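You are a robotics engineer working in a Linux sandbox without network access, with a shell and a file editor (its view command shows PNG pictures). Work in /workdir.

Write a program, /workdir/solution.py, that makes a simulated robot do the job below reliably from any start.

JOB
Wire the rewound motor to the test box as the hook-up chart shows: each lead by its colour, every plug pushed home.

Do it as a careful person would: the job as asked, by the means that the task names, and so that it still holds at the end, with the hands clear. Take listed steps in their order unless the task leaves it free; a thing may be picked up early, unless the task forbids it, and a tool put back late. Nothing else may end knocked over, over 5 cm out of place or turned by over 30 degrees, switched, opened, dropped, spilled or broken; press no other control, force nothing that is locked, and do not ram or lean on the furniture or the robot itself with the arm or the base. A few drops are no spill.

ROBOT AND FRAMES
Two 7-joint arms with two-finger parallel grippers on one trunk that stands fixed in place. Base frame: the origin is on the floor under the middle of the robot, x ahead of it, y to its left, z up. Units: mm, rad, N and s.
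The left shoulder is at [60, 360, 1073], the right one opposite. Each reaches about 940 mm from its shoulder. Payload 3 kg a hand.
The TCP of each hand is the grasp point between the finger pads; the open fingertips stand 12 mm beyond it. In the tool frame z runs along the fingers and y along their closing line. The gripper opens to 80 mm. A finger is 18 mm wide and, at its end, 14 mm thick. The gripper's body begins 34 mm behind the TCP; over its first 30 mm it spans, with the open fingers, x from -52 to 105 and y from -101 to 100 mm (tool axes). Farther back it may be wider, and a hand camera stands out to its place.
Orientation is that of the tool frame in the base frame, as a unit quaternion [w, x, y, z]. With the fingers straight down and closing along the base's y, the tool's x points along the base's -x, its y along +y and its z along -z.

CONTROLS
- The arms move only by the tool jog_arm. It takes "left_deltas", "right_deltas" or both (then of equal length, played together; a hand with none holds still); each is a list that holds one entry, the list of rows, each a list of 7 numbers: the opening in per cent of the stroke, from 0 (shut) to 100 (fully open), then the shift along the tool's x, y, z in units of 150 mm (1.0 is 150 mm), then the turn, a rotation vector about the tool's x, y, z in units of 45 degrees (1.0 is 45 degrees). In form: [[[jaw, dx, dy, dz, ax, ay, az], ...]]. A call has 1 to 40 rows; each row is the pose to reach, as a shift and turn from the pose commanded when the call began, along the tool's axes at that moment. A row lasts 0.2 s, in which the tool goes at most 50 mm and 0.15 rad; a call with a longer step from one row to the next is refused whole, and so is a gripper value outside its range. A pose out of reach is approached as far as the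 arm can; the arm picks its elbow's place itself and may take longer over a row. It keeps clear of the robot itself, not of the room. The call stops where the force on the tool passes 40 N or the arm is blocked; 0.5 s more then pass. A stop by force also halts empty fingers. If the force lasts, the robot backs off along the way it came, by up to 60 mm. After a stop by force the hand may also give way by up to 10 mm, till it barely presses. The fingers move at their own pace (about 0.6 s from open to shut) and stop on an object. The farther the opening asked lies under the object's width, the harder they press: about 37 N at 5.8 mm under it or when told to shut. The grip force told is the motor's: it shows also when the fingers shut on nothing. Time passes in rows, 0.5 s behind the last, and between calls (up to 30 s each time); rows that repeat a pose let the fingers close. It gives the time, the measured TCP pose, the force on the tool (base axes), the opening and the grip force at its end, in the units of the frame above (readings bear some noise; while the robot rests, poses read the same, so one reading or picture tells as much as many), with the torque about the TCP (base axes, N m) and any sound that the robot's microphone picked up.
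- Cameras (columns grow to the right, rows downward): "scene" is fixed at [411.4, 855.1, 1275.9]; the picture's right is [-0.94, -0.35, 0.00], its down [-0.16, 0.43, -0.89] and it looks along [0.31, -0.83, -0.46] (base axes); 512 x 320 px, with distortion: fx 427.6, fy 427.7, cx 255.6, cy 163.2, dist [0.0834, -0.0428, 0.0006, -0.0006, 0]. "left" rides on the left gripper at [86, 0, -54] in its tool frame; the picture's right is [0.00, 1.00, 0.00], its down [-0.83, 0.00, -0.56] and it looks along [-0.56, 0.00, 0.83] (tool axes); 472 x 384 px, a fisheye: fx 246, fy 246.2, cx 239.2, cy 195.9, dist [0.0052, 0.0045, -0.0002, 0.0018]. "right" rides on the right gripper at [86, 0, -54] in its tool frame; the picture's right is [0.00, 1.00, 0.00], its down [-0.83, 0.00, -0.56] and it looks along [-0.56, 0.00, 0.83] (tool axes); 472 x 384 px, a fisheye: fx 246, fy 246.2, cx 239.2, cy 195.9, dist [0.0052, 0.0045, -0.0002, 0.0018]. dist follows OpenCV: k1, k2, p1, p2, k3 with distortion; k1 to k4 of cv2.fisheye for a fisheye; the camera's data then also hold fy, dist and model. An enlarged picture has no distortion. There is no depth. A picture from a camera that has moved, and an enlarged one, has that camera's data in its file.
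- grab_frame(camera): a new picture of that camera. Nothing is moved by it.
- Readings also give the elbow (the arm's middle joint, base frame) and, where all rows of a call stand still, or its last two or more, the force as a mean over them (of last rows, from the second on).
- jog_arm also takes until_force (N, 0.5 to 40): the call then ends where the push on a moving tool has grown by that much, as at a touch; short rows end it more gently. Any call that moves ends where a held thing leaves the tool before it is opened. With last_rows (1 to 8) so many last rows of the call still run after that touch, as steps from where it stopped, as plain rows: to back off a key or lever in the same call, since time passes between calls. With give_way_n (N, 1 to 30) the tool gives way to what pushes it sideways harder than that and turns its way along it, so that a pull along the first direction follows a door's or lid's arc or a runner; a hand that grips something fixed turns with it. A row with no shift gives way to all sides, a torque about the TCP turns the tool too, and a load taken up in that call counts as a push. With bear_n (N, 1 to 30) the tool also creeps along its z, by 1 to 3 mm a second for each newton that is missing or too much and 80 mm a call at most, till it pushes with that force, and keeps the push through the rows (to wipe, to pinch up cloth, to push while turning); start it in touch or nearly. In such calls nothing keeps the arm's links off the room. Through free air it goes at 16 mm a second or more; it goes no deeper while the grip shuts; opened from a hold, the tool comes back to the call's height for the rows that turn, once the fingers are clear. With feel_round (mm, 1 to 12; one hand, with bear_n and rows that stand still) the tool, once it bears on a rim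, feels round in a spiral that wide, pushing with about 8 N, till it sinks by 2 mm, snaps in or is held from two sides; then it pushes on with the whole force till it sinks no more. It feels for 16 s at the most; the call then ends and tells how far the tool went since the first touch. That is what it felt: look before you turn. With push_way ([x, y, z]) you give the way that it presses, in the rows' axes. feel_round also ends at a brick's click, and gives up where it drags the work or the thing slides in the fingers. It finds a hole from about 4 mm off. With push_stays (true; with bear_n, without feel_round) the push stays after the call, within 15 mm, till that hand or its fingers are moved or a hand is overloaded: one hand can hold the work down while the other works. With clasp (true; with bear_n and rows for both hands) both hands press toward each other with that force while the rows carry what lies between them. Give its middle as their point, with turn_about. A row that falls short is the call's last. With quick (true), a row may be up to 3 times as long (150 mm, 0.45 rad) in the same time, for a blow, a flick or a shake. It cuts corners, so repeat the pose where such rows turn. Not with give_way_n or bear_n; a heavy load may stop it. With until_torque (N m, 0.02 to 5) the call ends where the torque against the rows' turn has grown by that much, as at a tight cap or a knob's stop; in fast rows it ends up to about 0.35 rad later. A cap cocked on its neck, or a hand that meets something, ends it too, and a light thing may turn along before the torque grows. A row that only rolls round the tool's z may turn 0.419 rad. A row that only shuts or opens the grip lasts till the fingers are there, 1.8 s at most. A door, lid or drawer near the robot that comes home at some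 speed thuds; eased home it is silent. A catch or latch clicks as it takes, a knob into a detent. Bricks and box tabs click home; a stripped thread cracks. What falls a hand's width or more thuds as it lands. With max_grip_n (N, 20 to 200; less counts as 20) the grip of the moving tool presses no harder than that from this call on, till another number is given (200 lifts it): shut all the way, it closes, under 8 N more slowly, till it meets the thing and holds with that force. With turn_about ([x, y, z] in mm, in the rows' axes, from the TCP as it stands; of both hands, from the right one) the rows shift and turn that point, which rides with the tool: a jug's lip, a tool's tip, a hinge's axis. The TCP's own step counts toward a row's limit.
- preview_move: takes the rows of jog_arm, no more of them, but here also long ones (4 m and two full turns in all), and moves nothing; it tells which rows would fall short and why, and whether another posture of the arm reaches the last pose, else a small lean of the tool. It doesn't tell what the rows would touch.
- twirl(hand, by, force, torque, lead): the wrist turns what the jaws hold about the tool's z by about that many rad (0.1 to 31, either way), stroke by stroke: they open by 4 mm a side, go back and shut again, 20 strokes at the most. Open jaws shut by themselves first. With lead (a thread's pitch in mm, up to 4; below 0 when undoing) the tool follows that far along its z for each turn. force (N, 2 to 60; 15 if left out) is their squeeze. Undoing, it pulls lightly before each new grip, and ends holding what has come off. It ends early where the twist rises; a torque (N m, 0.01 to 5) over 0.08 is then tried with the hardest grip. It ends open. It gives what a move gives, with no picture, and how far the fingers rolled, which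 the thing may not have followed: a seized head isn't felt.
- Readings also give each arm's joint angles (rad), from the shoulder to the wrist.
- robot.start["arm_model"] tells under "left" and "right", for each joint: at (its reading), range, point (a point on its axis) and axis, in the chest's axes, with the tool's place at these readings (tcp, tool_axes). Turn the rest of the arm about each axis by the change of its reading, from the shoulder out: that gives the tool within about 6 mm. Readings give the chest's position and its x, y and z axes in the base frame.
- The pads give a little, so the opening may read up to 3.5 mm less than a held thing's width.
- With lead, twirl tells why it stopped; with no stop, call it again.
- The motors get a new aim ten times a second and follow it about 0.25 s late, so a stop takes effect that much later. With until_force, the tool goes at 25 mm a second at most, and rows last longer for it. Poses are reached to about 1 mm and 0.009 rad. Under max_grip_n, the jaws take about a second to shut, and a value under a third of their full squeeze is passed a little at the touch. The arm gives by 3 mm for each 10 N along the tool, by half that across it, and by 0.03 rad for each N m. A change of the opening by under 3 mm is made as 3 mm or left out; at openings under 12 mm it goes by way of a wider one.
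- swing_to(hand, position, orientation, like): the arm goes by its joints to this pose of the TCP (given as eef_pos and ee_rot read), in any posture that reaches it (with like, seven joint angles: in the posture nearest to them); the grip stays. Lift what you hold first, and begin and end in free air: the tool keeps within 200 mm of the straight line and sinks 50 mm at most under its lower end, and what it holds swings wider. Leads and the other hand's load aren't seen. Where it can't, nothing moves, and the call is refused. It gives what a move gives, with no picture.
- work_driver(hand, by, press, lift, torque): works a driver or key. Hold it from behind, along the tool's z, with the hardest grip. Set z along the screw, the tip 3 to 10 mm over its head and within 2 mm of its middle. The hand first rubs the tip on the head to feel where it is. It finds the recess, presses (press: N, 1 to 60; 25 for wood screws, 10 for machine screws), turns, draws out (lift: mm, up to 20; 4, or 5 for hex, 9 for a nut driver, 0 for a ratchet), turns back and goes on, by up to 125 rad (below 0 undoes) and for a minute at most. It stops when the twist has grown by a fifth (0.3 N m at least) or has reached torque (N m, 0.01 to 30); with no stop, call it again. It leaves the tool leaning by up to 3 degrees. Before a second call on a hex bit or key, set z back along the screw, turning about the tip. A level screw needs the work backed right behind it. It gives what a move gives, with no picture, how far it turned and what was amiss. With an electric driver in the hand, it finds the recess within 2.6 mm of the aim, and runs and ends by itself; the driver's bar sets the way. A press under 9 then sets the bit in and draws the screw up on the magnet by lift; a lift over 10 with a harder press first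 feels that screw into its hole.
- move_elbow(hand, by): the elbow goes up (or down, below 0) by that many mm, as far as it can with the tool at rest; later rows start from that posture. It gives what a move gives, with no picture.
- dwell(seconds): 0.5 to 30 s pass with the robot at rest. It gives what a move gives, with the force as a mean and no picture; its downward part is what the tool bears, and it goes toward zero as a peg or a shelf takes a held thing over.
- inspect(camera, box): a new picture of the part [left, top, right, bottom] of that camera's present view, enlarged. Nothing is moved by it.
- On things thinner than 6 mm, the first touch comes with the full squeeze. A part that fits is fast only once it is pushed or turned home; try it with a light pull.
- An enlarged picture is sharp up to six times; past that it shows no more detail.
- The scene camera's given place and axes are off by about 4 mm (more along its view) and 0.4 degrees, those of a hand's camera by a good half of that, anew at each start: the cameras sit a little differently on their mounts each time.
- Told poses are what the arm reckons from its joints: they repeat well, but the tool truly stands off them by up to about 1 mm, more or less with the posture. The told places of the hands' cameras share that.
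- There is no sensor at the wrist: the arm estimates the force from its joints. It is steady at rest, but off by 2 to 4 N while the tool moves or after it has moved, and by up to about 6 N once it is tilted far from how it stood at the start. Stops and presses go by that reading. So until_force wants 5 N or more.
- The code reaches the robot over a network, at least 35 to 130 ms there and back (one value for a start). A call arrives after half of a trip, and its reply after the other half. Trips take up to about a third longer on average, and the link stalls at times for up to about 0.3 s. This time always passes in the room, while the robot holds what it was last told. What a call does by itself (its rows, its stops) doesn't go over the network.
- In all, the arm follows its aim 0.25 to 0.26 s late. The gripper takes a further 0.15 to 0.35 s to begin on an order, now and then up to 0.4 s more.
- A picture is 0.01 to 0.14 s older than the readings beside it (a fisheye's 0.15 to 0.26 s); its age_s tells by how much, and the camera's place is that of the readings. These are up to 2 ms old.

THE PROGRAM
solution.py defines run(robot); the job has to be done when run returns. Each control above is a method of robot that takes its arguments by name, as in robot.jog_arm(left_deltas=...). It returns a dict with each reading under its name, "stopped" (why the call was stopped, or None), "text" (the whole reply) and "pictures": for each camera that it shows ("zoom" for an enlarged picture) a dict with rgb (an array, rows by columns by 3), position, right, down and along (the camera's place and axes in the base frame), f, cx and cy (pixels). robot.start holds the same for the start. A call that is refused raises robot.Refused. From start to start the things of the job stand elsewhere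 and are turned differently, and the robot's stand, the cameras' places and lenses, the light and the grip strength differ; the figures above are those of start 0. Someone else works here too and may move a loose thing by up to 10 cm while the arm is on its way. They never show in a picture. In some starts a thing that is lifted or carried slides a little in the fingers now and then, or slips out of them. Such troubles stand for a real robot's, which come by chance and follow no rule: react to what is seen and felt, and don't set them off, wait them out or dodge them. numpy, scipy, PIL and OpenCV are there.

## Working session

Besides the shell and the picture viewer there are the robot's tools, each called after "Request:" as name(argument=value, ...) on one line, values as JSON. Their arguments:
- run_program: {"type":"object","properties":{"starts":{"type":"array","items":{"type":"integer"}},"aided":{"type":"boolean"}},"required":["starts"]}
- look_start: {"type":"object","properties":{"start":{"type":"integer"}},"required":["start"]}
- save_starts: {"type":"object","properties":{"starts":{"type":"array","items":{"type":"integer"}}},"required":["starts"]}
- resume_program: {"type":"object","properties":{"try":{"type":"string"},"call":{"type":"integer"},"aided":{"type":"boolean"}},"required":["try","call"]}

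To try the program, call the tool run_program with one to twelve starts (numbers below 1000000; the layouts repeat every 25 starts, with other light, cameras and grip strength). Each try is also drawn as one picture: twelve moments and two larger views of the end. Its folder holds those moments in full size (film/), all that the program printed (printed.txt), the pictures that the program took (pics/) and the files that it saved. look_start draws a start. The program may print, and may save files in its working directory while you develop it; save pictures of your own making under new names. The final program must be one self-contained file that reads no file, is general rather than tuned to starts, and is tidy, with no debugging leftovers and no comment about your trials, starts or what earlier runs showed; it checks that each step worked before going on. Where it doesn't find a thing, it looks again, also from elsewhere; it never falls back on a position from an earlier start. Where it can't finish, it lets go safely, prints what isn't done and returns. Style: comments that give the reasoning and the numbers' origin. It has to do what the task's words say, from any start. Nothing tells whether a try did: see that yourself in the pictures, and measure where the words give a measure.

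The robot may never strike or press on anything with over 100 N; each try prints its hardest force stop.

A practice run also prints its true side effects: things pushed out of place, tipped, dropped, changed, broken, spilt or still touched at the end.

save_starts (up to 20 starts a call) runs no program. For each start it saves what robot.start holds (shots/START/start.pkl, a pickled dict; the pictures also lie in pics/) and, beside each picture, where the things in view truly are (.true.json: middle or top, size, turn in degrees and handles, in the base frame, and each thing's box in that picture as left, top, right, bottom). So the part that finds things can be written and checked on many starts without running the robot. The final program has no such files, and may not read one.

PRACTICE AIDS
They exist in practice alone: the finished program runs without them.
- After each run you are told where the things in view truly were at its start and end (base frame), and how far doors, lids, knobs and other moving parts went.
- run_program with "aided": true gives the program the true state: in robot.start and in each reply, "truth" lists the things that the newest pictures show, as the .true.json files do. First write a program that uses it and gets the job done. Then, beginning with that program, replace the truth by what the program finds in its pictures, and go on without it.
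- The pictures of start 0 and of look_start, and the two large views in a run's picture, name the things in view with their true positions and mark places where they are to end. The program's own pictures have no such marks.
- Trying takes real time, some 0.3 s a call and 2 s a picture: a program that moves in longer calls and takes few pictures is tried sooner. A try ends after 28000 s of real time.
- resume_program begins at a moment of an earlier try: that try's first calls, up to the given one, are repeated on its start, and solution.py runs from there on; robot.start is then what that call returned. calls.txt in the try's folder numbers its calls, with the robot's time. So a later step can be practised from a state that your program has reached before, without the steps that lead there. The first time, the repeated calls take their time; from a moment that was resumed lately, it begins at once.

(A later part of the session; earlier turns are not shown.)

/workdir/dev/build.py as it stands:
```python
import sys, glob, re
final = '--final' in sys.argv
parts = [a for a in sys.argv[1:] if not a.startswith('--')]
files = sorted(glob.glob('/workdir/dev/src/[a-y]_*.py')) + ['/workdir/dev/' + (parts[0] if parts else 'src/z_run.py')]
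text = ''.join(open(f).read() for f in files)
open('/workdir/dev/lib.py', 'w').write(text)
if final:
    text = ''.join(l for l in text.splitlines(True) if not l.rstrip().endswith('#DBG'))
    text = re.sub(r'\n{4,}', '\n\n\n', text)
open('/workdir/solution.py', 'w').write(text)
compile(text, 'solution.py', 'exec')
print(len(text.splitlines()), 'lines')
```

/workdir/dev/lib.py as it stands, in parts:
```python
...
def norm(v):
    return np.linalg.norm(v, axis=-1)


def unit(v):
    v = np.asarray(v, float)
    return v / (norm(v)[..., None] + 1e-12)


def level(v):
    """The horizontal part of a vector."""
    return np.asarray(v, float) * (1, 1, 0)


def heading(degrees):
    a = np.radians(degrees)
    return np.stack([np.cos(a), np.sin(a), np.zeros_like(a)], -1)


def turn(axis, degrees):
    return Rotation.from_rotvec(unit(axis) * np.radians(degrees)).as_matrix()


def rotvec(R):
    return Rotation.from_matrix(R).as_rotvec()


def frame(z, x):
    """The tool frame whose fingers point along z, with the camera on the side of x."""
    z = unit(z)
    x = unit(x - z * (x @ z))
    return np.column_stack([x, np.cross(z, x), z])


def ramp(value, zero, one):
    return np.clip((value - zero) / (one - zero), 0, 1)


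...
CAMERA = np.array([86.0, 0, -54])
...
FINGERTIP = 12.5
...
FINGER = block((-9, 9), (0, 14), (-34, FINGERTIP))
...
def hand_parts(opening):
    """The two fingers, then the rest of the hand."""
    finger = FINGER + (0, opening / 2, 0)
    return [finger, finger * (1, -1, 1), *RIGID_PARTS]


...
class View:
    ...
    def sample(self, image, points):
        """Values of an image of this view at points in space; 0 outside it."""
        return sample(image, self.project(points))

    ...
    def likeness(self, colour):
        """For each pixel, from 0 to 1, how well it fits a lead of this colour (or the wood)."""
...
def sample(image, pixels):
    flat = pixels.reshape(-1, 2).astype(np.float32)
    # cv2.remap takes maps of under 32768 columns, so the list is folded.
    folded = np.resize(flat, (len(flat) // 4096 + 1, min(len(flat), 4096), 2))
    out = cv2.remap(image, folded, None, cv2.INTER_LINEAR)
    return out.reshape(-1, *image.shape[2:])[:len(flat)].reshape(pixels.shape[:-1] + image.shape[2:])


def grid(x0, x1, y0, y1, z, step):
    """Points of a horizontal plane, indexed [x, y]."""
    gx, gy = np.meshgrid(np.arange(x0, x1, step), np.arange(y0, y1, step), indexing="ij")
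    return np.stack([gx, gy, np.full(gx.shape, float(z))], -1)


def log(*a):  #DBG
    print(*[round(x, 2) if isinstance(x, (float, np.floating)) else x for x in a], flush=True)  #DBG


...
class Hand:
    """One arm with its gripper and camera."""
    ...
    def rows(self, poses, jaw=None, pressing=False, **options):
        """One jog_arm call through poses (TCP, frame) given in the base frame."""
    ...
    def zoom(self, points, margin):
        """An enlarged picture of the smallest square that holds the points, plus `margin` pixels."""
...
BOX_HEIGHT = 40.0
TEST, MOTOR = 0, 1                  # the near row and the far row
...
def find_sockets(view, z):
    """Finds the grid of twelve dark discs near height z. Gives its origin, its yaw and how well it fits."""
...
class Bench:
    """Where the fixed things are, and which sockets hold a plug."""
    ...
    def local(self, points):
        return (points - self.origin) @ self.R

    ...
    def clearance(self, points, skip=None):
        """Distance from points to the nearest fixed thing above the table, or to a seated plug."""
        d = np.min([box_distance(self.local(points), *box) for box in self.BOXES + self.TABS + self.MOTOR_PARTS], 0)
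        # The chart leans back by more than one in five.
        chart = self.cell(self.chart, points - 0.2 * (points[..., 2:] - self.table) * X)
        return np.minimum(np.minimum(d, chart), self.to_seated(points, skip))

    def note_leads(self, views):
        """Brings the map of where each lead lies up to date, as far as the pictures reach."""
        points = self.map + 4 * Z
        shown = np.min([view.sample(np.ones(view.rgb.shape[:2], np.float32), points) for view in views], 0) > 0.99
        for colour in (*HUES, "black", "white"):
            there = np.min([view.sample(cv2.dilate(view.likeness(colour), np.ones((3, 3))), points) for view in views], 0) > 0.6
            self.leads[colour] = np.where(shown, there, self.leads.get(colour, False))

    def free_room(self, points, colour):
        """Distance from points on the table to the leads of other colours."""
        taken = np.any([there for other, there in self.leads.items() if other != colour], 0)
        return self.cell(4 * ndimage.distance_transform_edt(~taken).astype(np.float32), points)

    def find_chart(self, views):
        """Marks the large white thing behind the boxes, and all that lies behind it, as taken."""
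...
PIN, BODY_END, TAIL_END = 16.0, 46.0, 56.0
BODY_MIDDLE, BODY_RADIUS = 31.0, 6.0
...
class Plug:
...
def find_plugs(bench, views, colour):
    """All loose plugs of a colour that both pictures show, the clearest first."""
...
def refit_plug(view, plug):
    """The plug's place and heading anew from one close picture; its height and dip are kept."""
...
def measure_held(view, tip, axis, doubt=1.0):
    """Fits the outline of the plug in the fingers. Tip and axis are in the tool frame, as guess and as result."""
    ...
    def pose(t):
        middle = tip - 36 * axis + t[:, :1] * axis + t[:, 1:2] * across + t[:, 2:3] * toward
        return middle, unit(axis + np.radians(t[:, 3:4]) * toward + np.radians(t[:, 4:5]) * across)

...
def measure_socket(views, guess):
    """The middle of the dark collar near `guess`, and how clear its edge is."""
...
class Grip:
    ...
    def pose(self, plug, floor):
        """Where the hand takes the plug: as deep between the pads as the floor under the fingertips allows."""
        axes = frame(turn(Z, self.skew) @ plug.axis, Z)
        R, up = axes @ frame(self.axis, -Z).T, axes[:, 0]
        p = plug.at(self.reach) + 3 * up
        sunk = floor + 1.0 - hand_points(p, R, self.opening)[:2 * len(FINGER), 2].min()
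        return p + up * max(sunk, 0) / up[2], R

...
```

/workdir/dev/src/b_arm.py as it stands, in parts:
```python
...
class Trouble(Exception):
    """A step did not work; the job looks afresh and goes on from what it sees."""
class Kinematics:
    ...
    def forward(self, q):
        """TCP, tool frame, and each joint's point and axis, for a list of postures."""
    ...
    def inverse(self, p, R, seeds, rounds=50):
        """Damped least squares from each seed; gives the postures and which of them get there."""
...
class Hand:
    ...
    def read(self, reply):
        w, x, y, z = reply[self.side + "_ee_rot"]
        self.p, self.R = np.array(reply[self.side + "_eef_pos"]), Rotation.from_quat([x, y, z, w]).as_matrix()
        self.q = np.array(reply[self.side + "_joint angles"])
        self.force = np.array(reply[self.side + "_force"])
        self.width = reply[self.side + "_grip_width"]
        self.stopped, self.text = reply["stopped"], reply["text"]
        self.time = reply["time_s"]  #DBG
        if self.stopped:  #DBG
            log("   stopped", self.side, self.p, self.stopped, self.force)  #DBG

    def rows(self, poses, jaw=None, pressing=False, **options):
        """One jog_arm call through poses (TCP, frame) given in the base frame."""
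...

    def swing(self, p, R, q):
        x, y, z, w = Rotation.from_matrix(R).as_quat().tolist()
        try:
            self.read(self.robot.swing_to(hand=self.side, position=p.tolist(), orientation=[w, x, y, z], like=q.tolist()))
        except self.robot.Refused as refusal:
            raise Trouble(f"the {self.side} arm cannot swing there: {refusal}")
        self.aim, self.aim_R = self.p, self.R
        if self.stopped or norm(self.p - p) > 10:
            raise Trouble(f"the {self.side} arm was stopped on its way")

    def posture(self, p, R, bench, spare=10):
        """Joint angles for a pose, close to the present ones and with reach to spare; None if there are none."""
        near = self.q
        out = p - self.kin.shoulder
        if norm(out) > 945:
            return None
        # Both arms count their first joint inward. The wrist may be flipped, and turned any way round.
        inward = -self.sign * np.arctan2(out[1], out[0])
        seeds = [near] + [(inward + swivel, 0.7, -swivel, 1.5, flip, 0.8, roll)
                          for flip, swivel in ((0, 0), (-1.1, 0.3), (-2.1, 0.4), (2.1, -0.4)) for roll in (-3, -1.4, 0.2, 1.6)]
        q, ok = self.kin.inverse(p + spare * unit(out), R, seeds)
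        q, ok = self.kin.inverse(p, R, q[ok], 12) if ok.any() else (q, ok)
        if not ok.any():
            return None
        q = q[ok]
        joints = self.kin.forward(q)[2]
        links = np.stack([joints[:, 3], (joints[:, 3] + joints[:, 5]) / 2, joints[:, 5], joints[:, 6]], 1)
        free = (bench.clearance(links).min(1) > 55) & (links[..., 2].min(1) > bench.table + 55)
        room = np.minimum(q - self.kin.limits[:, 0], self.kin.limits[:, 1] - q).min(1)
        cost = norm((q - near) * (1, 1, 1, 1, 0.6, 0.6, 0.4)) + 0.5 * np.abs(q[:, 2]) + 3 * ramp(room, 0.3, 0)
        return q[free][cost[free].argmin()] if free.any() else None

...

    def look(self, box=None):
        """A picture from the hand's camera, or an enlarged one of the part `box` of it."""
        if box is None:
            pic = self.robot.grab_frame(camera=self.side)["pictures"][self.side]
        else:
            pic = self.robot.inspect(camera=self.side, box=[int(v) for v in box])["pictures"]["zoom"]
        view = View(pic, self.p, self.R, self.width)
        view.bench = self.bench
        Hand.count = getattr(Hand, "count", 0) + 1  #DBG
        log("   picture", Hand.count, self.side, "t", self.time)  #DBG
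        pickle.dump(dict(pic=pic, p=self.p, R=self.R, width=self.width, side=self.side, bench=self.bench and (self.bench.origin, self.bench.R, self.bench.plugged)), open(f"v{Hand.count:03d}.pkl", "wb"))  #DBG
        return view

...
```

```bash
cd /workdir/dev && cp -r src src_v1 && python - <<'EOF'
import re
s=open('src/b_arm.py').read()
a=s.index('    def posture(self'); b=s.index('    def look(self')
s=s[:a]+'''    def posture(self, p, R, spare=10):
        """Easy joint angles for a pose, with `spare` mm of reach left; None if there are none."""
        out = p - self.kin.shoulder
        if norm(out) > 945:
            return None
        # Both arms count their first joint inward. The elbow may swing aside, the wrist may be flipped.
        inward = -self.sign * np.arctan2(out[1], out[0])
        seeds = [self.q] + [(inward + swivel, 0.7, -swivel, 1.5, flip, 0.8, roll) for roll in (-3, -1.4, 0, 1.6)
                            for flip, swivel in ((0, 0), (0.7, 0.8), (-0.7, -0.8), (-1.1, 0.3), (-2.1, 0.4), (2.1, -0.4))]
        q, ok = self.kin.inverse(p + spare * unit(out), R, seeds)
        q, ok = self.kin.inverse(p, R, q[ok], 12) if ok.any() else (q, ok)
        if not ok.any():
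            return None
        q = q[ok]
        joints = self.kin.forward(q)[2]
        links = np.stack([joints[:, 3], (joints[:, 3] + joints[:, 5]) / 2, joints[:, 5], joints[:, 6]], 1)
        free = (self.bench.clearance(links).min(1) > 55) & (links[..., 2].min(1) > self.bench.table + 55)
        room = np.minimum(q - self.kin.limits[:, 0], self.kin.limits[:, 1] - q).min(1)
        cost = 0.25 * norm(q - self.q) + np.abs(q[:, 2]) + 0.8 * np.abs(q[:, 4]) + 2 * ramp(room, 0.25, 0)
        return q[free][cost[free].argmin()] if free.any() else None

    def travel(self, p, R, over):
        """Goes up till the hand is `over` mm above the table, across, and down to the pose."""
        def lifted(point, R):
            drop = (np.vstack(hand_parts(self.jaw)) @ R[2]).min()
            return level(point) + Z * max(point[2], self.bench.table + over - drop)

        start = lifted(self.aim, self.aim_R)
        if start[2] > self.aim[2] + 3 and not self.line(start):
            raise Trouble("the hand was stopped as it rose")
        for end in np.linspace(lifted(p, R), p, 4):
            goal = self.posture(end, R, spare=0)
            if goal is not None:
                break
        else:
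            raise Trouble("no posture reaches the place")
        # Left to itself the arm runs into its joints' stops in a large turn, and one long swing
        # strays too far. So the joints' way is cut into pieces, each put back on the straight line.
        start, first = self.p, self.q
        n = int(np.ceil(np.abs(goal - first).max() / 0.9))
        for s in np.arange(1, n) / n:
            q = first[None] + s * (goal - first)
            R_between = self.kin.forward(q)[1][0]
            q = self.kin.inverse(lifted(start + s * (end - start), R_between), R_between, q)[0]
            at, R_between = self.kin.forward(q)[:2]
            self.swing(at[0], R_between[0], q[0])
        if not self.swing(end, R, goal):
            self.line(end, R)
        if norm(end - p) > 1 and not self.stopped:
            self.line(p, R)
        if self.stopped or norm(self.p - p) > 8 or norm(rotvec(self.R.T @ R)) > 0.15:
            raise Trouble(f"the {self.side} hand did not get there")

'''+s[b:]
a=s.index('    def swing(self'); b=s.index('    def posture(self')
s=s[:a]+'''    def swing(self, p, R, q):
        """A move by the joints, to the posture nearest to q; tells if the robot found a way."""
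        x, y, z, w = Rotation.from_matrix(R).as_quat().tolist()
        try:
            self.read(self.robot.swing_to(hand=self.side, position=p.tolist(), orientation=[w, x, y, z], like=q.tolist()))
        except self.robot.Refused as refusal:  #DBG
            log("   swing refused", refusal, p, q, self.q)  #DBG
            return False  #DBG
        except self.robot.Refused:
            return False
        self.aim, self.aim_R = self.p, self.R
        if self.stopped:
            raise Trouble(f"the {self.side} arm was stopped on its way")
        return True

'''+s[b:]
s=s.replace('''        self.time = reply["time_s"]  #DBG
''','''        self.time = reply["time_s"]  #DBG
        for line in self.text.split("\\n"):  #DBG
            if line.startswith("heard"): log("   ", line)  #DBG
''')
open('src/b_arm.py','w').write(s)
EOF
grep -n "bench" src/b_arm.py
```

```text
56:        self.bench = None
132:        free = (self.bench.clearance(links).min(1) > 55) & (links[..., 2].min(1) > self.bench.table + 55)
141:            return level(point) + Z * max(point[2], self.bench.table + over - drop)
176:        view.bench = self.bench
179:        pickle.dump(dict(pic=pic, p=self.p, R=self.R, width=self.width, side=self.side, bench=self.bench and (self.bench.origin, self.bench.R, self.bench.plugged)), open(f"v{Hand.count:03d}.pkl", "wb"))  #DBG
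```

```bash
cd /workdir/dev && rm src/f_job.py && cat > src/f_grips.py <<'EOF'


# ---------------------------------------------------------------- ways to hold a plug

DOWN = frame(-Z, -X)


class Grip:
    """A way to hold a plug: `angle` from the fingers' direction to the plug's, toward the camera."""

    def __init__(self, angle, reach, skew=0, play=14):
        self.angle, self.axis = angle, turn(Y, angle) @ Z
        self.reach = reach      # from the pin's tip to the TCP
        self.skew = skew        # a plug that lies askew between the fingers turns straight as they shut
        self.opening = (12 + 18 * abs(np.sin(np.radians(skew)))) / np.cos(np.radians(skew)) + play
        self.cost = abs(skew) / 25 + (14 - play) / 10

    def variants(self, most):
        return [Grip(self.angle, self.reach, skew, play) for skew in range(-most, most + 1, 15) for play in (14, 9)]

    def pose(self, plug, floor):
        """Where the hand takes the plug: as deep between the pads as the floor under the fingertips allows."""
        axes = frame(turn(Z, self.skew) @ plug.axis, Z)
        R, up = axes @ frame(self.axis, -Z).T, axes[:, 0]
        p = plug.at(self.reach) + 3 * up
        sunk = floor + 1.0 - hand_points(p, R, self.opening)[:2 * len(FINGER), 2].min()
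        return p + up * max(sunk, 0) / up[2], R

    def __repr__(self):  #DBG
        return f"<grip {self.angle} skew {self.skew} open {self.opening:.0f}>"  #DBG


LEANING, SQUARE, STEEP = Grip(44, 40.0), Grip(-90, 37.0), Grip(33, 39.0)
ANY_GRIPS = [Grip(sign * angle, 33.0) for angle in (90, 65, 115, 45, 135) for sign in (-1, 1)]


def upright(axis, lean):
    """The tool frame in which a plug along `axis` (tool frame) points down, the hand leaning toward `lean`."""
    return frame(-Z, -lean) @ frame(axis, Z).T


def hand_points(p, R, opening):
    return p + np.vstack(hand_parts(opening)) @ R.T


def fits(bench, p, R, opening, margin, skip=None):
    """Whether the hand has room there; only its fingers may come down to the table."""
    points, n = hand_points(p, R, opening), 2 * len(FINGER)
    room = bench.clearance(points, skip)
    return room[n:].min() > margin and room[:n].min() > 0 and points[n:, 2].min() > bench.table + 4


def on_body(hand):
    """Whether the fingers are shut on a plug's body: 12 mm, less what the pads give."""
    return 9.5 < hand.width < 12.4
EOF
cat > src/g_insert.py <<'EOF'


# ---------------------------------------------------------------- from the fingers into a socket

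# A pin finds its hole from 0.8 mm off. The pictures leave twice as much doubt along the view as across it.
POKES = sorted(((1.15 * (deep + side % 2 / 2), 1.0 * side) for deep in range(-5, 6) for side in range(-2, 3)),
               key=lambda spot: np.hypot(spot[0], 2 * spot[1]))[:21]
GIVE = 0.62         # mm that the outstretched arm yields for each newton


class Plugging:
    """A hand that holds a plug, and the socket that the plug belongs in."""

    def __init__(self, hand, row, col, lean, tip, axis):
        self.hand, self.bench = hand, hand.bench
        self.row, self.col, self.socket = row, col, hand.bench.socket(row, col)
        self.lean, self.side = lean, np.cross(Z, lean)
        self.tip, self.axis = tip, axis         # of the plug, in the tool frame
        self.hole = self.socket

    def pin(self):
        return self.hand.p + self.hand.R @ self.tip

    def depth(self):
        return self.hole[2] - self.pin()[2]

    def rel(self, p):  #DBG
        return np.array([p @ self.lean, p @ self.side, p[2]])  #DBG

    def see_plug(self, doubt):
        hand = self.hand
        if not on_body(hand):
            raise Trouble("the plug has slipped in the fingers")
        view = hand.zoom(hand.p + np.array([self.tip + 6 * self.axis, self.tip - 60 * self.axis]) @ hand.R.T, 12)
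        self.tip, self.axis, _ = measure_held(view, self.tip, self.axis, doubt)

    def free(self, at, R, margin):
        return fits(self.bench, at - R @ self.tip, R, 12, margin) and self.bench.clearance(at) > 6

    def glide(self, target, R):
        """Brings the pin to the target, on the lowest level way that is free."""
        hand = self.hand
        start = hand.aim + hand.aim_R @ self.tip
        way = level(start) + np.linspace(0, 1, 12)[:, None] * level(target - start)
        for z in target[2] + np.array([0, 20, 40, 60]):
            if all(self.free(at + z * Z, R, 3) for at in way):
                break
        for at in (way[0] + z * Z, way[-1] + z * Z, target):
            p = at - R @ self.tip
            if norm(p - hand.aim) > 0.1 and not hand.line(p, R, hold=2 * (norm(at - target) < 0.1)):
                raise Trouble("the hand was stopped on its way to the socket")

    def locate_hole(self):
        """Finds the hole as the camera that sees the plug sees it, so that the camera's own errors cancel."""
        hand = self.hand
        self.see_plug(1.5)
        R = upright(self.axis, self.lean)
        # Under a square grip the plug itself hides the hole from lower down.
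        over = self.socket + (14 if self.row == MOTOR else 28) * Z
        aside = self.side * np.sign(self.side @ (hand.p - self.socket))
        places = [at for at in (over + 30 * aside, over - 30 * aside) if self.row == MOTOR and self.free(at, R, 2)][:1]
        views = []
        for at in places + [over]:
            self.glide(at, R)
            views.append(hand.zoom(self.socket, 39))
        hole, clear = measure_socket(views, self.socket)
        self.see_plug(0.6)
        self.rest_force = hand.force
        # A touch on the collar tells at what height the pin meets the box.
        beside = level(hole + 5.5 * aside) - R @ self.tip
        hand.line(beside + (self.socket[2] + 8) * Z)
        if hand.line(beside + (self.socket[2] - 9) * Z, step=1, until_force=6):
            raise Trouble("the pin did not meet the box")
        top = self.pin()[2]
        ray = hole - views[-1].eye
        single = hole + ray * (top - hole[2]) / ray[2]
        self.hole = level(hole) + top * Z if len(views) == 2 else single
        self.stereo, self.single = hole, single  #DBG
        log("   hole", self.rel(hole - self.socket), "single", self.rel(single - self.socket), "clear", clear, "tilt", self.rel(R @ self.axis))  #DBG
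        hand.line(level(hand.aim) + (hand.p[2] + 4) * Z, R)

    def find_hole(self):
        hand, R = self.hand, self.hand.aim_R
        for k, (deep, side) in enumerate(POKES):
            spot = self.hole + deep * self.lean + side * self.side - R @ self.tip
            hand.rows([(level(hand.aim) + (spot[2] + 4) * Z, R)] + [(spot + h * Z, R) for h in (4, 3, 2, 1, 0, -1, -2.5, -4, -6)], pressing=True)
            if hand.stopped:
                break
            if self.depth() > 2.0:
                log("   poke", k, deep, side, self.rel(self.pin() - self.hole), self.rel(hand.force - self.rest_force))  #DBG
                # The pin slides in freely for about 9 mm.
                hand.line(spot - 10 * Z, step=1.5, pressing=True)
                return
            if k < 3: log("    miss", self.rel(self.pin() - self.hole))  #DBG
        raise Trouble("the pin did not find the hole")

    def steepen(self):
        """Turns the hand up round the plug, which the hole keeps upright: else the camera would meet the test box."""
        hand = self.hand
        angle = np.degrees(np.arctan2(self.axis[0], self.axis[2])) - STEEP.angle
        if angle > 2:
            pin = self.pin()
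            pads = hand.p + hand.R @ ((self.tip - 34 * self.axis) * (1, 0, 1))
            turns = [turn(self.side, -a) for a in np.linspace(0, angle, 5)[1:]]
            hand.rows([(pads + T @ (hand.aim - pads), T @ hand.aim_R) for T in turns], pressing=True)
            self.tip, self.axis = (pin - hand.p) @ hand.R, STEEP.axis

    def press(self, stages):
        """Pushes with each (force, sway) in turn, till the plug snaps home. Below 0 the force pulls."""
        hand = self.hand
        # Pushed up, the arm yields outward too, by a fifth as much; the push leans against that.
        way = 0.2 * unit(level(hand.kin.shoulder - hand.p)) - Z
        for force, sway in stages:
            move = GIVE * (force - (hand.force - self.rest_force)[2]) * way
            places = [hand.aim + move * s for s in np.linspace(0.2, 1, 5)]
            # A pin that stands a little aslant jams. Swayed to and fro it passes through upright, and goes on.
            places += [places[-1] + sway * (np.sin(a) * self.lean + 0.3 * np.sin(2 * a) * self.side)
                       for a in np.linspace(0, 2 * np.pi, 17)[1:] if sway]
            hand.rows([(p, hand.aim_R) for p in places], pressing=True)
            log("   press", force, sway, self.rel(self.pin() - self.hole), self.rel(hand.force - self.rest_force), hand.width)  #DBG
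            if "snap" in hand.text:
                return True
            if hand.stopped or self.depth() > PIN + 4:
                break
        return False

    def let_go(self, opening=20):
        hand = self.hand
        hand.aim = hand.p
        hand.line(hold=1, pressing=True)
        hand.grip(opening)

    def press_on_shoulder(self):
        """For a fit that is tighter than the pads hold: they take the tail and bear on the body's rear face."""
        hand = self.hand
        self.let_go()
        R = hand.aim_R
        low = np.array([9.0, 0, FINGERTIP]) if self.row == MOTOR else np.array([-9.0, 0, self.tip[2]])
        stem = level(hand.p + hand.R @ (self.tip * (1, 0, 1))) + self.hole[2] * Z
        hand.line(stem + (BODY_END + 1) * Z - R @ low, hold=1)
        hand.grip(7)
        if hand.line(hand.aim - (PIN + 4) * Z, step=1, until_force=6):
            return False
        hand.grip(0)
        self.tip = low + (-BODY_END * Z) @ R
        return self.press([(16, 3), (20, 6), (24, 8), (28, 4), (32, 4), (32, 8)])

    def run(self):
        hand = self.hand
        self.locate_hole()
        self.find_hole()
        if self.row == MOTOR:
            self.steepen()
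        home = self.press([(14, 0), (18, 0), (20, 1), (22, 2), (24, 3), (26, 4), (26, 5)])
        log("   DATA", hand.side, self.row, "stereo", self.rel(self.pin() - self.stereo), "single", self.rel(self.pin() - self.single))  #DBG
        self.last_pose = hand.p + max(self.depth() - PIN, 0) * Z, hand.aim_R
        if not (home or self.press_on_shoulder()):
            raise Trouble("the plug did not snap home")
        self.bench.plugged[self.row, self.col] = True
        self.let_go()
        hand.line(hand.aim - 45 * hand.aim_R[:, 2])
EOF
cat > src/h_job.py <<'EOF'


# ---------------------------------------------------------------- the job

# The hook-up chart, and the labels of the sockets from the robot's left to its right.
CHART = {"red": ("1", "LOW"), "blue": ("2", "MID"), "yellow": ("3", "HIGH"),
         "black": ("N", "COM"), "green": ("C1", "RUN"), "white": ("C2", "AUX")}
LABELS = (("1", "2", "3", "N", "C1", "C2"), ("RUN", "LOW", "COM", "HIGH", "AUX", "MID"))

SCAN_BOX = (104, 0, 374, 270)       # the part of a hand's picture that its fingers leave free
HANG = 305.0                        # from the TCP that holds one plug to the tip of the other, as it hangs
LANDING, RESTING = 330.0, 210.0     # from the motor's socket to where that one touches down, and comes to lie


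def column(colour, row):
    return LABELS[row].index(CHART[colour][row])


class Job:
    def __init__(self, robot):
        self.hands = self.left, self.right = Hand(robot, "left"), Hand(robot, "right")
        self.bench = None
        self.last_seen = {}

    # ------------------------------------------------------------ looking round

    def survey(self):
        left, right = self.hands
        left.line((600, 330, 1010), DOWN, step=45)
        for x, y in ((660, -70), (700, -150), (620, 20)):
            right.line((x, y, 1020), DOWN, step=45, hold=1, jaw=80)
            view = right.look()
            origin, yaw, fit = find_sockets(view, 760)
            if fit > 0.7:
                break
        else:
            raise Trouble("the two socket boxes are not in sight")
        # The picture gives the height to 4 mm only; a touch beside the test box's sockets tells it exactly.
        right.line(origin - 22 * X + 45 * Z, jaw=0)
        right.line(right.aim - 28 * Z)
        if right.line(right.aim - 20 * Z, step=2, until_force=6):
            raise Trouble("the test box is not where it seemed to be")
        top = right.p[2] - 13.6
        log("touch", top, "seen", origin)  #DBG
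        right.line(right.aim + 60 * Z)
        self.bench = left.bench = right.bench = view.bench = Bench(level(origin) + top * Z, yaw)
        self.park(right)
        left.line(self.bench.origin + (60, 200, 260), hold=1, step=45, jaw=80)
        self.bench.find_chart([view, left.look()])
        for side in (1, -1):
            views = self.scan(self.bench.origin + (70, side * 260, -BOX_HEIGHT))
            for colour in set(CHART) - set(self.last_seen):
                plugs = [plug for plug in find_plugs(self.bench, views, colour) if plug.score > 0.7]
                log("survey", colour, plugs)  #DBG
                if plugs:
                    self.last_seen[colour] = np.mean([plug.middle for plug in plugs[:2]], 0)

    def park(self, hand):
        hand.travel(np.array([480, hand.sign * 480, self.bench.table + 280]), DOWN, 200)

    def make_room(self, hand):
        other = self.left if hand is self.right else self.right
        if other.sign * other.p[1] < 400 or other.p[2] < self.bench.table + 200:
            self.park(other)

    def nearest_first(self, point):
        return sorted(self.hands, key=lambda hand: -hand.sign * self.bench.local(point)[1])

    def scan(self, spot):
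        """Two pictures of the table round a spot, taken 90 mm apart."""
        for tilt in (15, 0, -20):       # the more the fingers point outward, the farther the camera sees
            R = turn(Y, tilt) @ DOWN
            eye = level(spot) + (self.bench.table + 320) * Z - 320 * np.tan(np.radians(23 - tilt)) * X
            for hand in self.nearest_first(spot):
                first, second = (eye - R @ CAMERA + way * hand.sign * Y for way in (45, -45))
                if hand.posture(second, R, spare=30) is not None and hand.posture(first, R) is not None:
                    self.make_room(hand)
                    hand.travel(first, R, 200)
                    hand.line(jaw=80, hold=2)
                    views = [hand.look(SCAN_BOX)]
                    hand.line(second, hold=1)
                    views.append(hand.look(SCAN_BOX))
                    self.bench.note_leads(views)
                    return views
        return []

    def search(self, colour):
        """The loose plugs of a colour: looks where they last were, then all over the table."""
        bench = self.bench
        spots = [bench.origin + (x, y, -BOX_HEIGHT) for x, y in ((60, 260), (60, -260), (30, 0), (180, 30), (60, 520), (60, -520))]
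        if colour in self.last_seen:
            spots = [self.last_seen[colour]] + sorted(spots, key=lambda spot: norm(spot - self.last_seen[colour]))
        for spot in spots:
            views = self.scan(spot)
            plugs = find_plugs(bench, views, colour)
            log("search", colour, spot, plugs)  #DBG
            plugs = [plug for plug in plugs if plug.score > 0.68]
            if plugs:
                self.last_seen[colour] = plugs[0].middle
                return views, plugs
        raise Trouble(f"no loose {colour} plug is in sight")

    # ------------------------------------------------------------ planning

    def reaches(self, hand, plug, grip):
        p, R = grip.pose(plug, self.bench.floor(plug.middle))
        return (all(fits(self.bench, p + rise * Z, R, grip.opening, 4) for rise in (0, 25, 50))
                and all(hand.posture(p + rise * Z, R) is not None for rise in (0, 90)))

    def choose_grip(self, hand, plug, grips, views):
        """Of the grips that the hand can take, the plainest one with nothing else under its fingers."""
        def cost(grip):
            p, R = grip.pose(plug, self.bench.floor(plug.middle))
            swept = np.array([(x, side * y, FINGERTIP - 2) for x in (-8, -4, 0, 4, 8) for side in (-1, 1)
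                              for y in np.linspace(9, grip.opening / 2 + 13, 7)])
            bare = np.max([view.sample(view.likeness("wood"), p + swept @ R.T) for view in views], 0)
            return grip.cost + 12 * (1 - bare.mean()) + 1 - abs(R[2, 2])

        return next((grip for grip in sorted(grips, key=cost) if self.reaches(hand, plug, grip)), None)

    def plan_lean(self, hand, grip, row, col):
        """Which way the hand leans while it plugs in: toward the robot, and to its shoulder if it must."""
        socket = self.bench.socket(row, col)
        for yaw in ((19, 10, 0, 30, 40) if row == MOTOR else (0, 10, 19)):
            lean = heading(180 - hand.sign * yaw)
            R = upright(grip.axis, lean)
            p = socket + (grip.reach - 6) * Z + 9 * lean
            if fits(self.bench, p, R, 12, 0, (row, col)) and hand.posture(p, R, spare=25) is not None:
                return lean

    def resting_places(self, colour, side):
        """Places for a lead's second plug while its first is in the motor's socket; the roomiest first."""
        bench = self.bench
        ways = heading(side * np.arange(75, 126, 5.0))
        foot = level(bench.socket(MOTOR, column(colour, MOTOR))) + (bench.table + BODY_RADIUS) * Z
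        spots, lanes = foot + RESTING * ways, foot + ways[:, None] * np.linspace(RESTING - 30, LANDING, 6)[:, None]
        worth = np.minimum(bench.free_room(spots, colour), 55) + np.minimum(bench.clearance(spots), 80)
        worth += 0.4 * np.minimum(bench.free_room(lanes, colour), 35).mean(1) - 100 * norm(ways - heading(side * 100.0))
        return [Plug(colour, spots[k], ways[k], 1) for k in np.argsort(-worth)]

    def open_places(self, colour, near):
        """Places in the open for a plug of a lead that is loose at both ends; roomy and near ones first."""
        bench = self.bench
        spots = (bench.origin + grid(-90, 151, -460, 461, BODY_RADIUS - BOX_HEIGHT, 30.0)).reshape(-1, 3)
        room = np.minimum(bench.free_room(spots, colour), bench.clearance(spots) - 20)
        order = np.argsort(0.05 * norm(spots - near) - np.minimum(room, 65))
        return [Plug(colour, spots[k], heading(yaw), 1) for k in order[:60] if room[k] > 35 for yaw in (-90.0, 90.0, 0.0)]

    # ------------------------------------------------------------ picking and plugging

    def pick(self, hand, plug, grip):
        """Takes a loose plug. Gives its tip and axis in the tool frame."""
        floor = self.bench.floor(plug.middle)
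        p, R = grip.pose(plug, floor)
        log("   pick", hand.side, plug, grip)  #DBG
        self.make_room(hand)
        hand.jaw = grip.opening
        hand.travel(p + 50 * Z, R, 200)
        for k in range(3):
            view = hand.zoom([plug.at(-15), plug.at(75)], 15)
            seen = refit_plug(view, plug)
            log("   close", seen)  #DBG
            if seen.score < 0.65:
                raise Trouble(f"the {plug.colour} plug is no longer there")
            moved, plug = norm(seen.middle - plug.middle), seen
            p, R = grip.pose(plug, floor)
            hand.line(p + 14 * Z, R, hold=1)
            if moved < 3 and k > 0:
                break
        hand.line(p, step=4, until_force=8)
        hand.grip(0)
        log("   gripped", hand.width, "z", hand.p[2] - p[2], hand.q)  #DBG
        if not on_body(hand):
            hand.grip(grip.opening)
            hand.line(hand.aim + 50 * Z)
            raise Trouble(f"the fingers did not close on the {plug.colour} plug alone")
        axis = unit(plug.axis @ hand.R * (1, 0, 1)) if grip.skew == 0 else grip.axis
        tip = ((plug.at(grip.reach) - hand.p) @ hand.R + grip.reach * axis) * (1, 0, 1)
        log("   prior", tip, axis)  #DBG
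        return tip, axis

    def trail(self, plugging, colour):
        """Carries the first plug to the motor's box so that the second comes to lie where it can be taken."""
        hand, bench = plugging.hand, self.bench
        places = self.resting_places(colour, hand.sign)
        place = next((place for place in places if self.reaches(hand, place, SQUARE)), places[0])
        self.last_seen[colour] = place.middle
        log("   rest", place)  #DBG
        # The cable leaves the hand on its far side, and hangs about 40 mm beyond the TCP.
        landing = level(plugging.socket) + LANDING * place.axis - 40 * X + bench.table * Z
        hand.travel(landing + (HANG + 50) * Z, DOWN, HANG + 40)
        # The hanging plug is set down and tipped over, the cable kept taut. Dragged the last way, it lines up.
        R = upright(plugging.axis, plugging.lean)
        end = plugging.socket + 75 * Z - R @ plugging.tip
        arc = [landing + HANG * (np.cos(a) * Z - np.sin(a) * place.axis) for a in np.linspace(0, np.arccos((end[2] - bench.table) / HANG), 14)]
        way = np.vstack([np.linspace(hand.aim, arc[0], 4)[1:-1], arc, np.linspace(arc[-1], end, 7)[1:]])
        turning = rotvec(hand.aim_R.T @ R)
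        hand.rows([(p, hand.aim_R @ Rotation.from_rotvec(turning * s * s).as_matrix()) for p, s in zip(way, np.linspace(0, 1, len(way)))])
        log("   trailed", hand.p - end, hand.q)  #DBG
        if hand.stopped:
            raise Trouble(f"the hand was stopped as it carried the {colour} lead")

    def plug_in(self, hand, plug, grip, row, lean):
        plugging = Plugging(hand, row, column(plug.colour, row), lean, *self.pick(hand, plug, grip))
        if row == MOTOR:
            self.trail(plugging, plug.colour)
        else:
            R = upright(plugging.axis, lean)
            hand.travel(plugging.socket + 70 * Z - 15 * X - R @ plugging.tip, R, 95)
        plugging.run()

    def move_plug(self, hand, plug, grip, place):
        """Lays a plug down at a better place."""
        log("   move to", place)  #DBG
        self.pick(hand, plug, grip)
        p, R = Grip(grip.angle, grip.reach).pose(place, self.bench.table)
        hand.travel(p + 20 * Z, R, 95)
        hand.line(p + 1.5 * Z, step=4, until_force=8)
        hand.grip(24)
        hand.line(hand.aim + 50 * Z)
        self.last_seen[plug.colour] = place.middle

    def advance(self, colour, row):
        """Plugs one end of a lead in, or else lays it so that this can be done next."""
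        col, wanted = column(colour, row), LEANING if row == MOTOR else SQUARE
        views, plugs = self.search(colour)
        leans = {hand: self.plan_lean(hand, wanted, row, col) for hand in self.nearest_first(plugs[0].middle)}
        able = [hand for hand in leans if leans[hand] is not None]
        for most in (0, 30):
            for plug in plugs:
                for hand in able:
                    grip = self.choose_grip(hand, plug, wanted.variants(most), views)
                    if grip:
                        return self.plug_in(hand, plug, grip, row, leans[hand])
        for plug in plugs:
            side = np.sign(self.bench.local(plug.middle)[1])
            places = self.open_places(colour, plug.middle) if row == MOTOR else self.resting_places(colour, side) + self.resting_places(colour, -side)
            for hand in self.nearest_first(plug.middle):
                grip = self.choose_grip(hand, plug, [g for grip in ANY_GRIPS for g in grip.variants(45)], views)
                for place in places if grip else ():
                    if any(self.reaches(h, place, wanted) for h in able) and self.reaches(hand, place, Grip(grip.angle, grip.reach)):
                        return self.move_plug(hand, plug, grip, place)
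        raise Trouble(f"no hand can take a {colour} plug as it lies")
EOF
cat > e4.py <<'EOF'


def run(robot):
    job = Job(robot)
    job.survey()
    for colour in ('yellow', 'black', 'red', 'white', 'green', 'blue'):
        fails = 0
        while fails < 2:
            row = TEST if job.bench.plugged[MOTOR, column(colour, MOTOR)] else MOTOR
            if job.bench.plugged[row, column(colour, row)]:
                break
            log('=====', colour, row)
            try:
                job.advance(colour, row)
                fails += 0.3
            except Trouble as e:
                log('TROUBLE', e); fails += 1
    job.scan(job.bench.origin + (50, 0, -40))
    job.park(job.left); job.park(job.right)
    log('DONE', job.bench.plugged.sum(), job.bench.plugged.astype(int).tolist())
EOF
python build.py e4.py
```

```text
1198 lines
```

Request:
run_program(starts=[0,3])

```text
start 0: the program crashed; ended at 609 s after 409 calls; force stops 4, the hardest at 62 N; side effects: none; picture: runs/026_start0/film.png
truly, at the start (base frame, mm): red test lead middle [614.0, 246.0, 722.0]; red plug middle [560.0, 155.0, 726.0], turned -13.0 degrees; red plug middle [602.0, 141.0, 726.0], turned 148.0 degrees; blue test lead middle [604.0, -404.0, 723.0]; blue plug middle [575.0, -303.0, 726.0], turned 173.0 degrees; blue plug middle [619.0, -300.0, 726.0], turned 116.0 degrees; yellow test lead middle [691.0, 324.0, 722.0]; yellow plug middle [655.0, 225.0, 726.0], turned -5.0 degrees; yellow plug middle [698.0, 219.0, 726.0], turned 164.0 degrees; black test lead middle [679.0, -416.0, 723.0]; black plug middle [665.0, -311.0, 726.0], turned 165.0 degrees; black plug middle [709.0, -315.0, 726.0], turned 5.0 degrees; green test lead middle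 [799.0, 270.0, 722.0]; green plug middle [795.0, 165.0, 726.0], turned 15.0 degrees; green plug middle [838.0, 172.0, 726.0], turned -176.0 degrees; white test lead middle [757.0, -358.0, 723.0]
truly, at the end (base frame, mm): red test lead middle [767.0, -103.0, 796.0]; red plug middle [762.0, 10.0, 772.0], turned 164.0 degrees; red plug middle [834.0, -236.0, 726.0], turned -150.0 degrees; blue test lead middle [604.0, -404.0, 723.0]; blue plug middle [575.0, -303.0, 726.0], turned 169.0 degrees; blue plug middle [619.0, -299.0, 726.0], turned 136.0 degrees; yellow test lead middle [730.0, -6.0, 805.0]; yellow plug middle [762.0, -70.0, 773.0], turned 168.0 degrees; yellow plug middle [647.0, -30.0, 773.0], turned -40.0 degrees; black test lead middle [806.0, -118.0, 766.0]; black plug middle [762.0, -30.0, 772.0], turned 19.0 degrees; black plug middle [731.0, -244.0, 726.0], turned -41.0 degrees; green test lead middle [727.0, 122.0, 796.0]; green plug middle [762.0, 50.0, 772.0], turned 169.0 degrees; green plug middle [610.0, 120.0, 730.0], turned 146.0 degrees; white test lead middle [836.0, -127.0, 775.0]
.38 -0.5   0.49  0.04  1.66  1.42]
   swing refused it found no way there; nothing moved [ 622.52 -113.37  866.73] [ 0.96  0.83 -0.08  1.75 -2.14  1.19 -0.43] [ 0.65  1.38 -0.5   0.49  0.04  1.66  1.42]
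   stopped left [661.5 -15.4 845.4] stopped in row 19 (left hand): the force on the tool passed its limit at 52 N (the readings are from after the stop); the commanded pose is now the measured one [1.6 6.1 1.4]
TROUBLE the left hand did not get there
===== green 0
   stopped left [660.    5.4 894.7] stopped in row 4 (left hand): the force on the tool passed its limit at 58 N (the readings are from after the stop); the commanded pose is now the measured one [ 1.   5.5 -4.3]
TROUBLE the hand was stopped as it rose
===== blue 1
   stopped left [658.2  22.4 906.9] stopped in row 3 (left hand): the force on the tool passed its limit at 62 N (the readings are from after the stop); the commanded pose is now the measured one [ 2.3  5.3 -5.8]
TROUBLE the hand was stopped as it rose
===== blue 1
   stopped left [655.3  34.2 915.1] stopped in row 2 (left hand): the force on the tool passed its limit at 57 N (the readings are from after the stop); the commanded pose is now the measured one [  3.3   4.  -10. ]
TROUBLE the hand was stopped as it rose
    heard: pop
    heard: thud, thud
   stopped left [548.8 320.7 989.5] stopped (left hand): the held thing left the tool; the commanded pose is now the measured one [ 0.5 -0.3  3.3]
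Traceback (most recent call last):
  File "solution.py", line 1196, in run
    job.scan(job.bench.origin + (50, 0, -40))
    ~~~~~~~~^^^^^^^^^^^^^^^^^^^^^^^^^^^^^^^^^
  File "solution.py", line 1012, in scan
    self.make_room(hand)
    ~~~~~~~~~~~~~~^^^^^^
  File "solution.py", line 999, in make_room
    self.park(other)
    ~~~~~~~~~^^^^^^^
  File "solution.py", line 994, in park
    hand.travel(np.array([480, hand.sign * 480, self.bench.table + 280]), DOWN, 200)
    ~~~~~~~~~~~^^^^^^^^^^^^^^^^^^^^^^^^^^^^^^^^^^^^^^^^^^^^^^^^^^^^^^^^^^^^^^^^^^^^^
  File "solution.py", line 361, in travel
    self.swing(at[0], R_between[0], q[0])
    ~~~~~~~~~~^^^^^^^^^^^^^^^^^^^^^^^^^^^
  File "solution.py", line 313, in swing
    raise Trouble(f"the {self.side} arm was stopped on its way")
<run_path>.Trouble: the left arm was stopped on its way

start 3: the program ran to its end; ended at 975 s after 638 calls; force stops 0; side effects: none; picture: runs/026_start3/film.png
truly, at the start (base frame, mm): red test lead middle [635.0, 335.0, 722.0]; red plug middle [575.0, 248.0, 726.0], turned -17.0 degrees; red plug middle [616.0, 231.0, 726.0], turned 145.0 degrees; blue test lead middle [616.0, -315.0, 723.0]; blue plug middle [591.0, -212.0, 726.0], turned 171.0 degrees; blue plug middle [635.0, -211.0, 726.0], turned 114.0 degrees; yellow test lead middle [729.0, 335.0, 724.0]; yellow plug middle [682.0, 239.0, 726.0], turned 164.0 degrees; yellow plug middle [725.0, 232.0, 726.0], turned 164.0 degrees; black test lead middle [715.0, -303.0, 723.0]; black plug middle [679.0, -204.0, 726.0], turned 178.0 degrees; black plug middle [722.0, -197.0, 726.0], turned 17.0 degrees; green test lead middle [795.0, 345.0, 724.0]; green plug middle [770.0, 247.0, 726.0], turned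 -2.0 degrees; green plug middle [809.0, 238.0, 726.0], turned -4.0 degrees; white test lead middle [831.0, -344.0, 723.0]
truly, at the end (base frame, mm): red test lead middle [699.0, 109.0, 777.0]; red plug middle [762.0, 60.0, 772.0], turned 162.0 degrees; red plug middle [687.0, 126.0, 726.0], turned -16.0 degrees; blue test lead middle [734.0, -17.0, 837.0]; blue plug middle [647.0, 60.0, 773.0], turned 52.0 degrees; blue plug middle [762.0, -100.0, 772.0], turned 9.0 degrees; yellow test lead middle [707.0, 35.0, 780.0]; yellow plug middle [762.0, -20.0, 772.0], turned 155.0 degrees; yellow plug middle [647.0, 20.0, 772.0], turned -165.0 degrees; black test lead middle [827.0, -40.0, 773.0]; black plug middle [762.0, 20.0, 772.0], turned 10.0 degrees; black plug middle [780.0, -166.0, 727.0], turned -25.0 degrees; green test lead middle [725.0, -8.0, 801.0]; green plug middle [647.0, -60.0, 773.0], turned 87.0 degrees; green plug middle [762.0, 100.0, 772.0], turned -154.0 degrees; white test lead middle [738.0, -100.0, 800.0]
-0 s 1.00>
   trailed [-0.94 -0.21  0.73] [ 0.44  0.72 -0.14  1.91 -0.26 -0.25  0.32]
   picture 105 right t 884.8
   held [ 0.46  0.67  1.93 -0.06 -0.27  0.  ] fit 7.47 base 2.46 tip [21.95  0.5  35.26]
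   picture 106 right t 887.7
   picture 107 right t 889.1
   picture 108 right t 889.1
   held [0.11 0.21 0.55 0.12 0.25 0.  ] fit 6.27 base 2.56 tip [22.48  0.87 34.91]
   stopped right [750.3 -98.9 800.4] stopped in row 13 (right hand): the force on the tool changed by as much as was asked; the commanded pose now lies on the row's line, as far along as the tool got [ 1.3 -0.5  1.7]
   hole [-0.19  0.63  0.24] single [-0.22  0.63  0.23] clear 0.64 tilt [ 0. -0. -1.]
   poke 0 0.0 0.0 [-1.25 -0.27 -5.2 ] [-1.65 -0.49  4.3 ]
   press 14 0 [ -1.41  -0.01 -10.67] [-1.6  -1.57 10.5 ] 11.2
    heard: snap
   press 18 0 [ -0.44  -0.25 -14.57] [-0.32 -0.63 11.3 ] 11.2
   DATA right 1 stereo [ -0.44  -0.25 -14.58] single [ -0.41  -0.25 -14.57]
===== blue 0
   picture 109 right t 914.3
   picture 110 right t 916.5
search blue [ 723.4  -306.08  725.4 ] [<blue [ 774.  -257.2  725.4] yaw -119 dip -0 s 0.90>]
   pick right <blue [ 774.  -257.2  725.4] yaw -119 dip -0 s 0.90> <grip -90 skew 0 open 26>
   picture 111 right t 923.0
   close <blue [ 775.2 -258.7  725.4] yaw -119 dip -0 s 0.95>
   picture 112 right t 924.2
   close <blue [ 775.1 -258.3  725.4] yaw -119 dip -0 s 0.84>
   gripped 11.0 z -0.2 [ 0.73  1.3  -0.85  1.28  1.03  1.01  1.78]
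   prior [-37.54   0.     7.3 ] [-1.  0.  0.]
   picture 113 right t 937.3
   held [-1.15 -0.78  0.72  0.73  0.32  0.  ] fit 5.55 base 2.26 tip [-36.38   0.58   6.13]
   picture 114 right t 939.7
   picture 115 right t 939.7
   held [-0.51  0.22  0.37  0.06 -0.13  0.  ] fit 5.66 base 2.33 tip [-35.86   0.44   5.73]
   stopped right [639.3  65.3 798.3] stopped in row 10 (right hand): the force on the tool changed by as much as was asked; the commanded pose now lies on the row's line, as far along as the tool got [3.6 0.4 2.3]
   hole [-0.46  1.02  5.59] single [-1.58  1.04  3.09] clear 0.57 tilt [ 0.  0. -1.]
   poke 0 0.0 0.0 [-0.06 -0.09 -4.53] [0.8 0.3 4. ]
   press 14 0 [ -0.66  -0.48 -10.71] [ 2.1  1.4 11.2] 11.0
   press 18 0 [ -0.56  -0.04 -11.48] [ 1.4  0.4 15.6] 11.0
    heard: snap
   press 20 1 [ -0.66  -0.34 -15.69] [ 0.7 -0.6 12.7] 11.0
   DATA right 0 stereo [ -1.78  -0.33 -18.19] single [ -0.66  -0.34 -15.69]
   picture 116 right t 968.8
   picture 117 right t 970.2
DONE 10 [[0, 1, 1, 0, 1, 1], [1, 1, 1, 1, 1, 1]]
```

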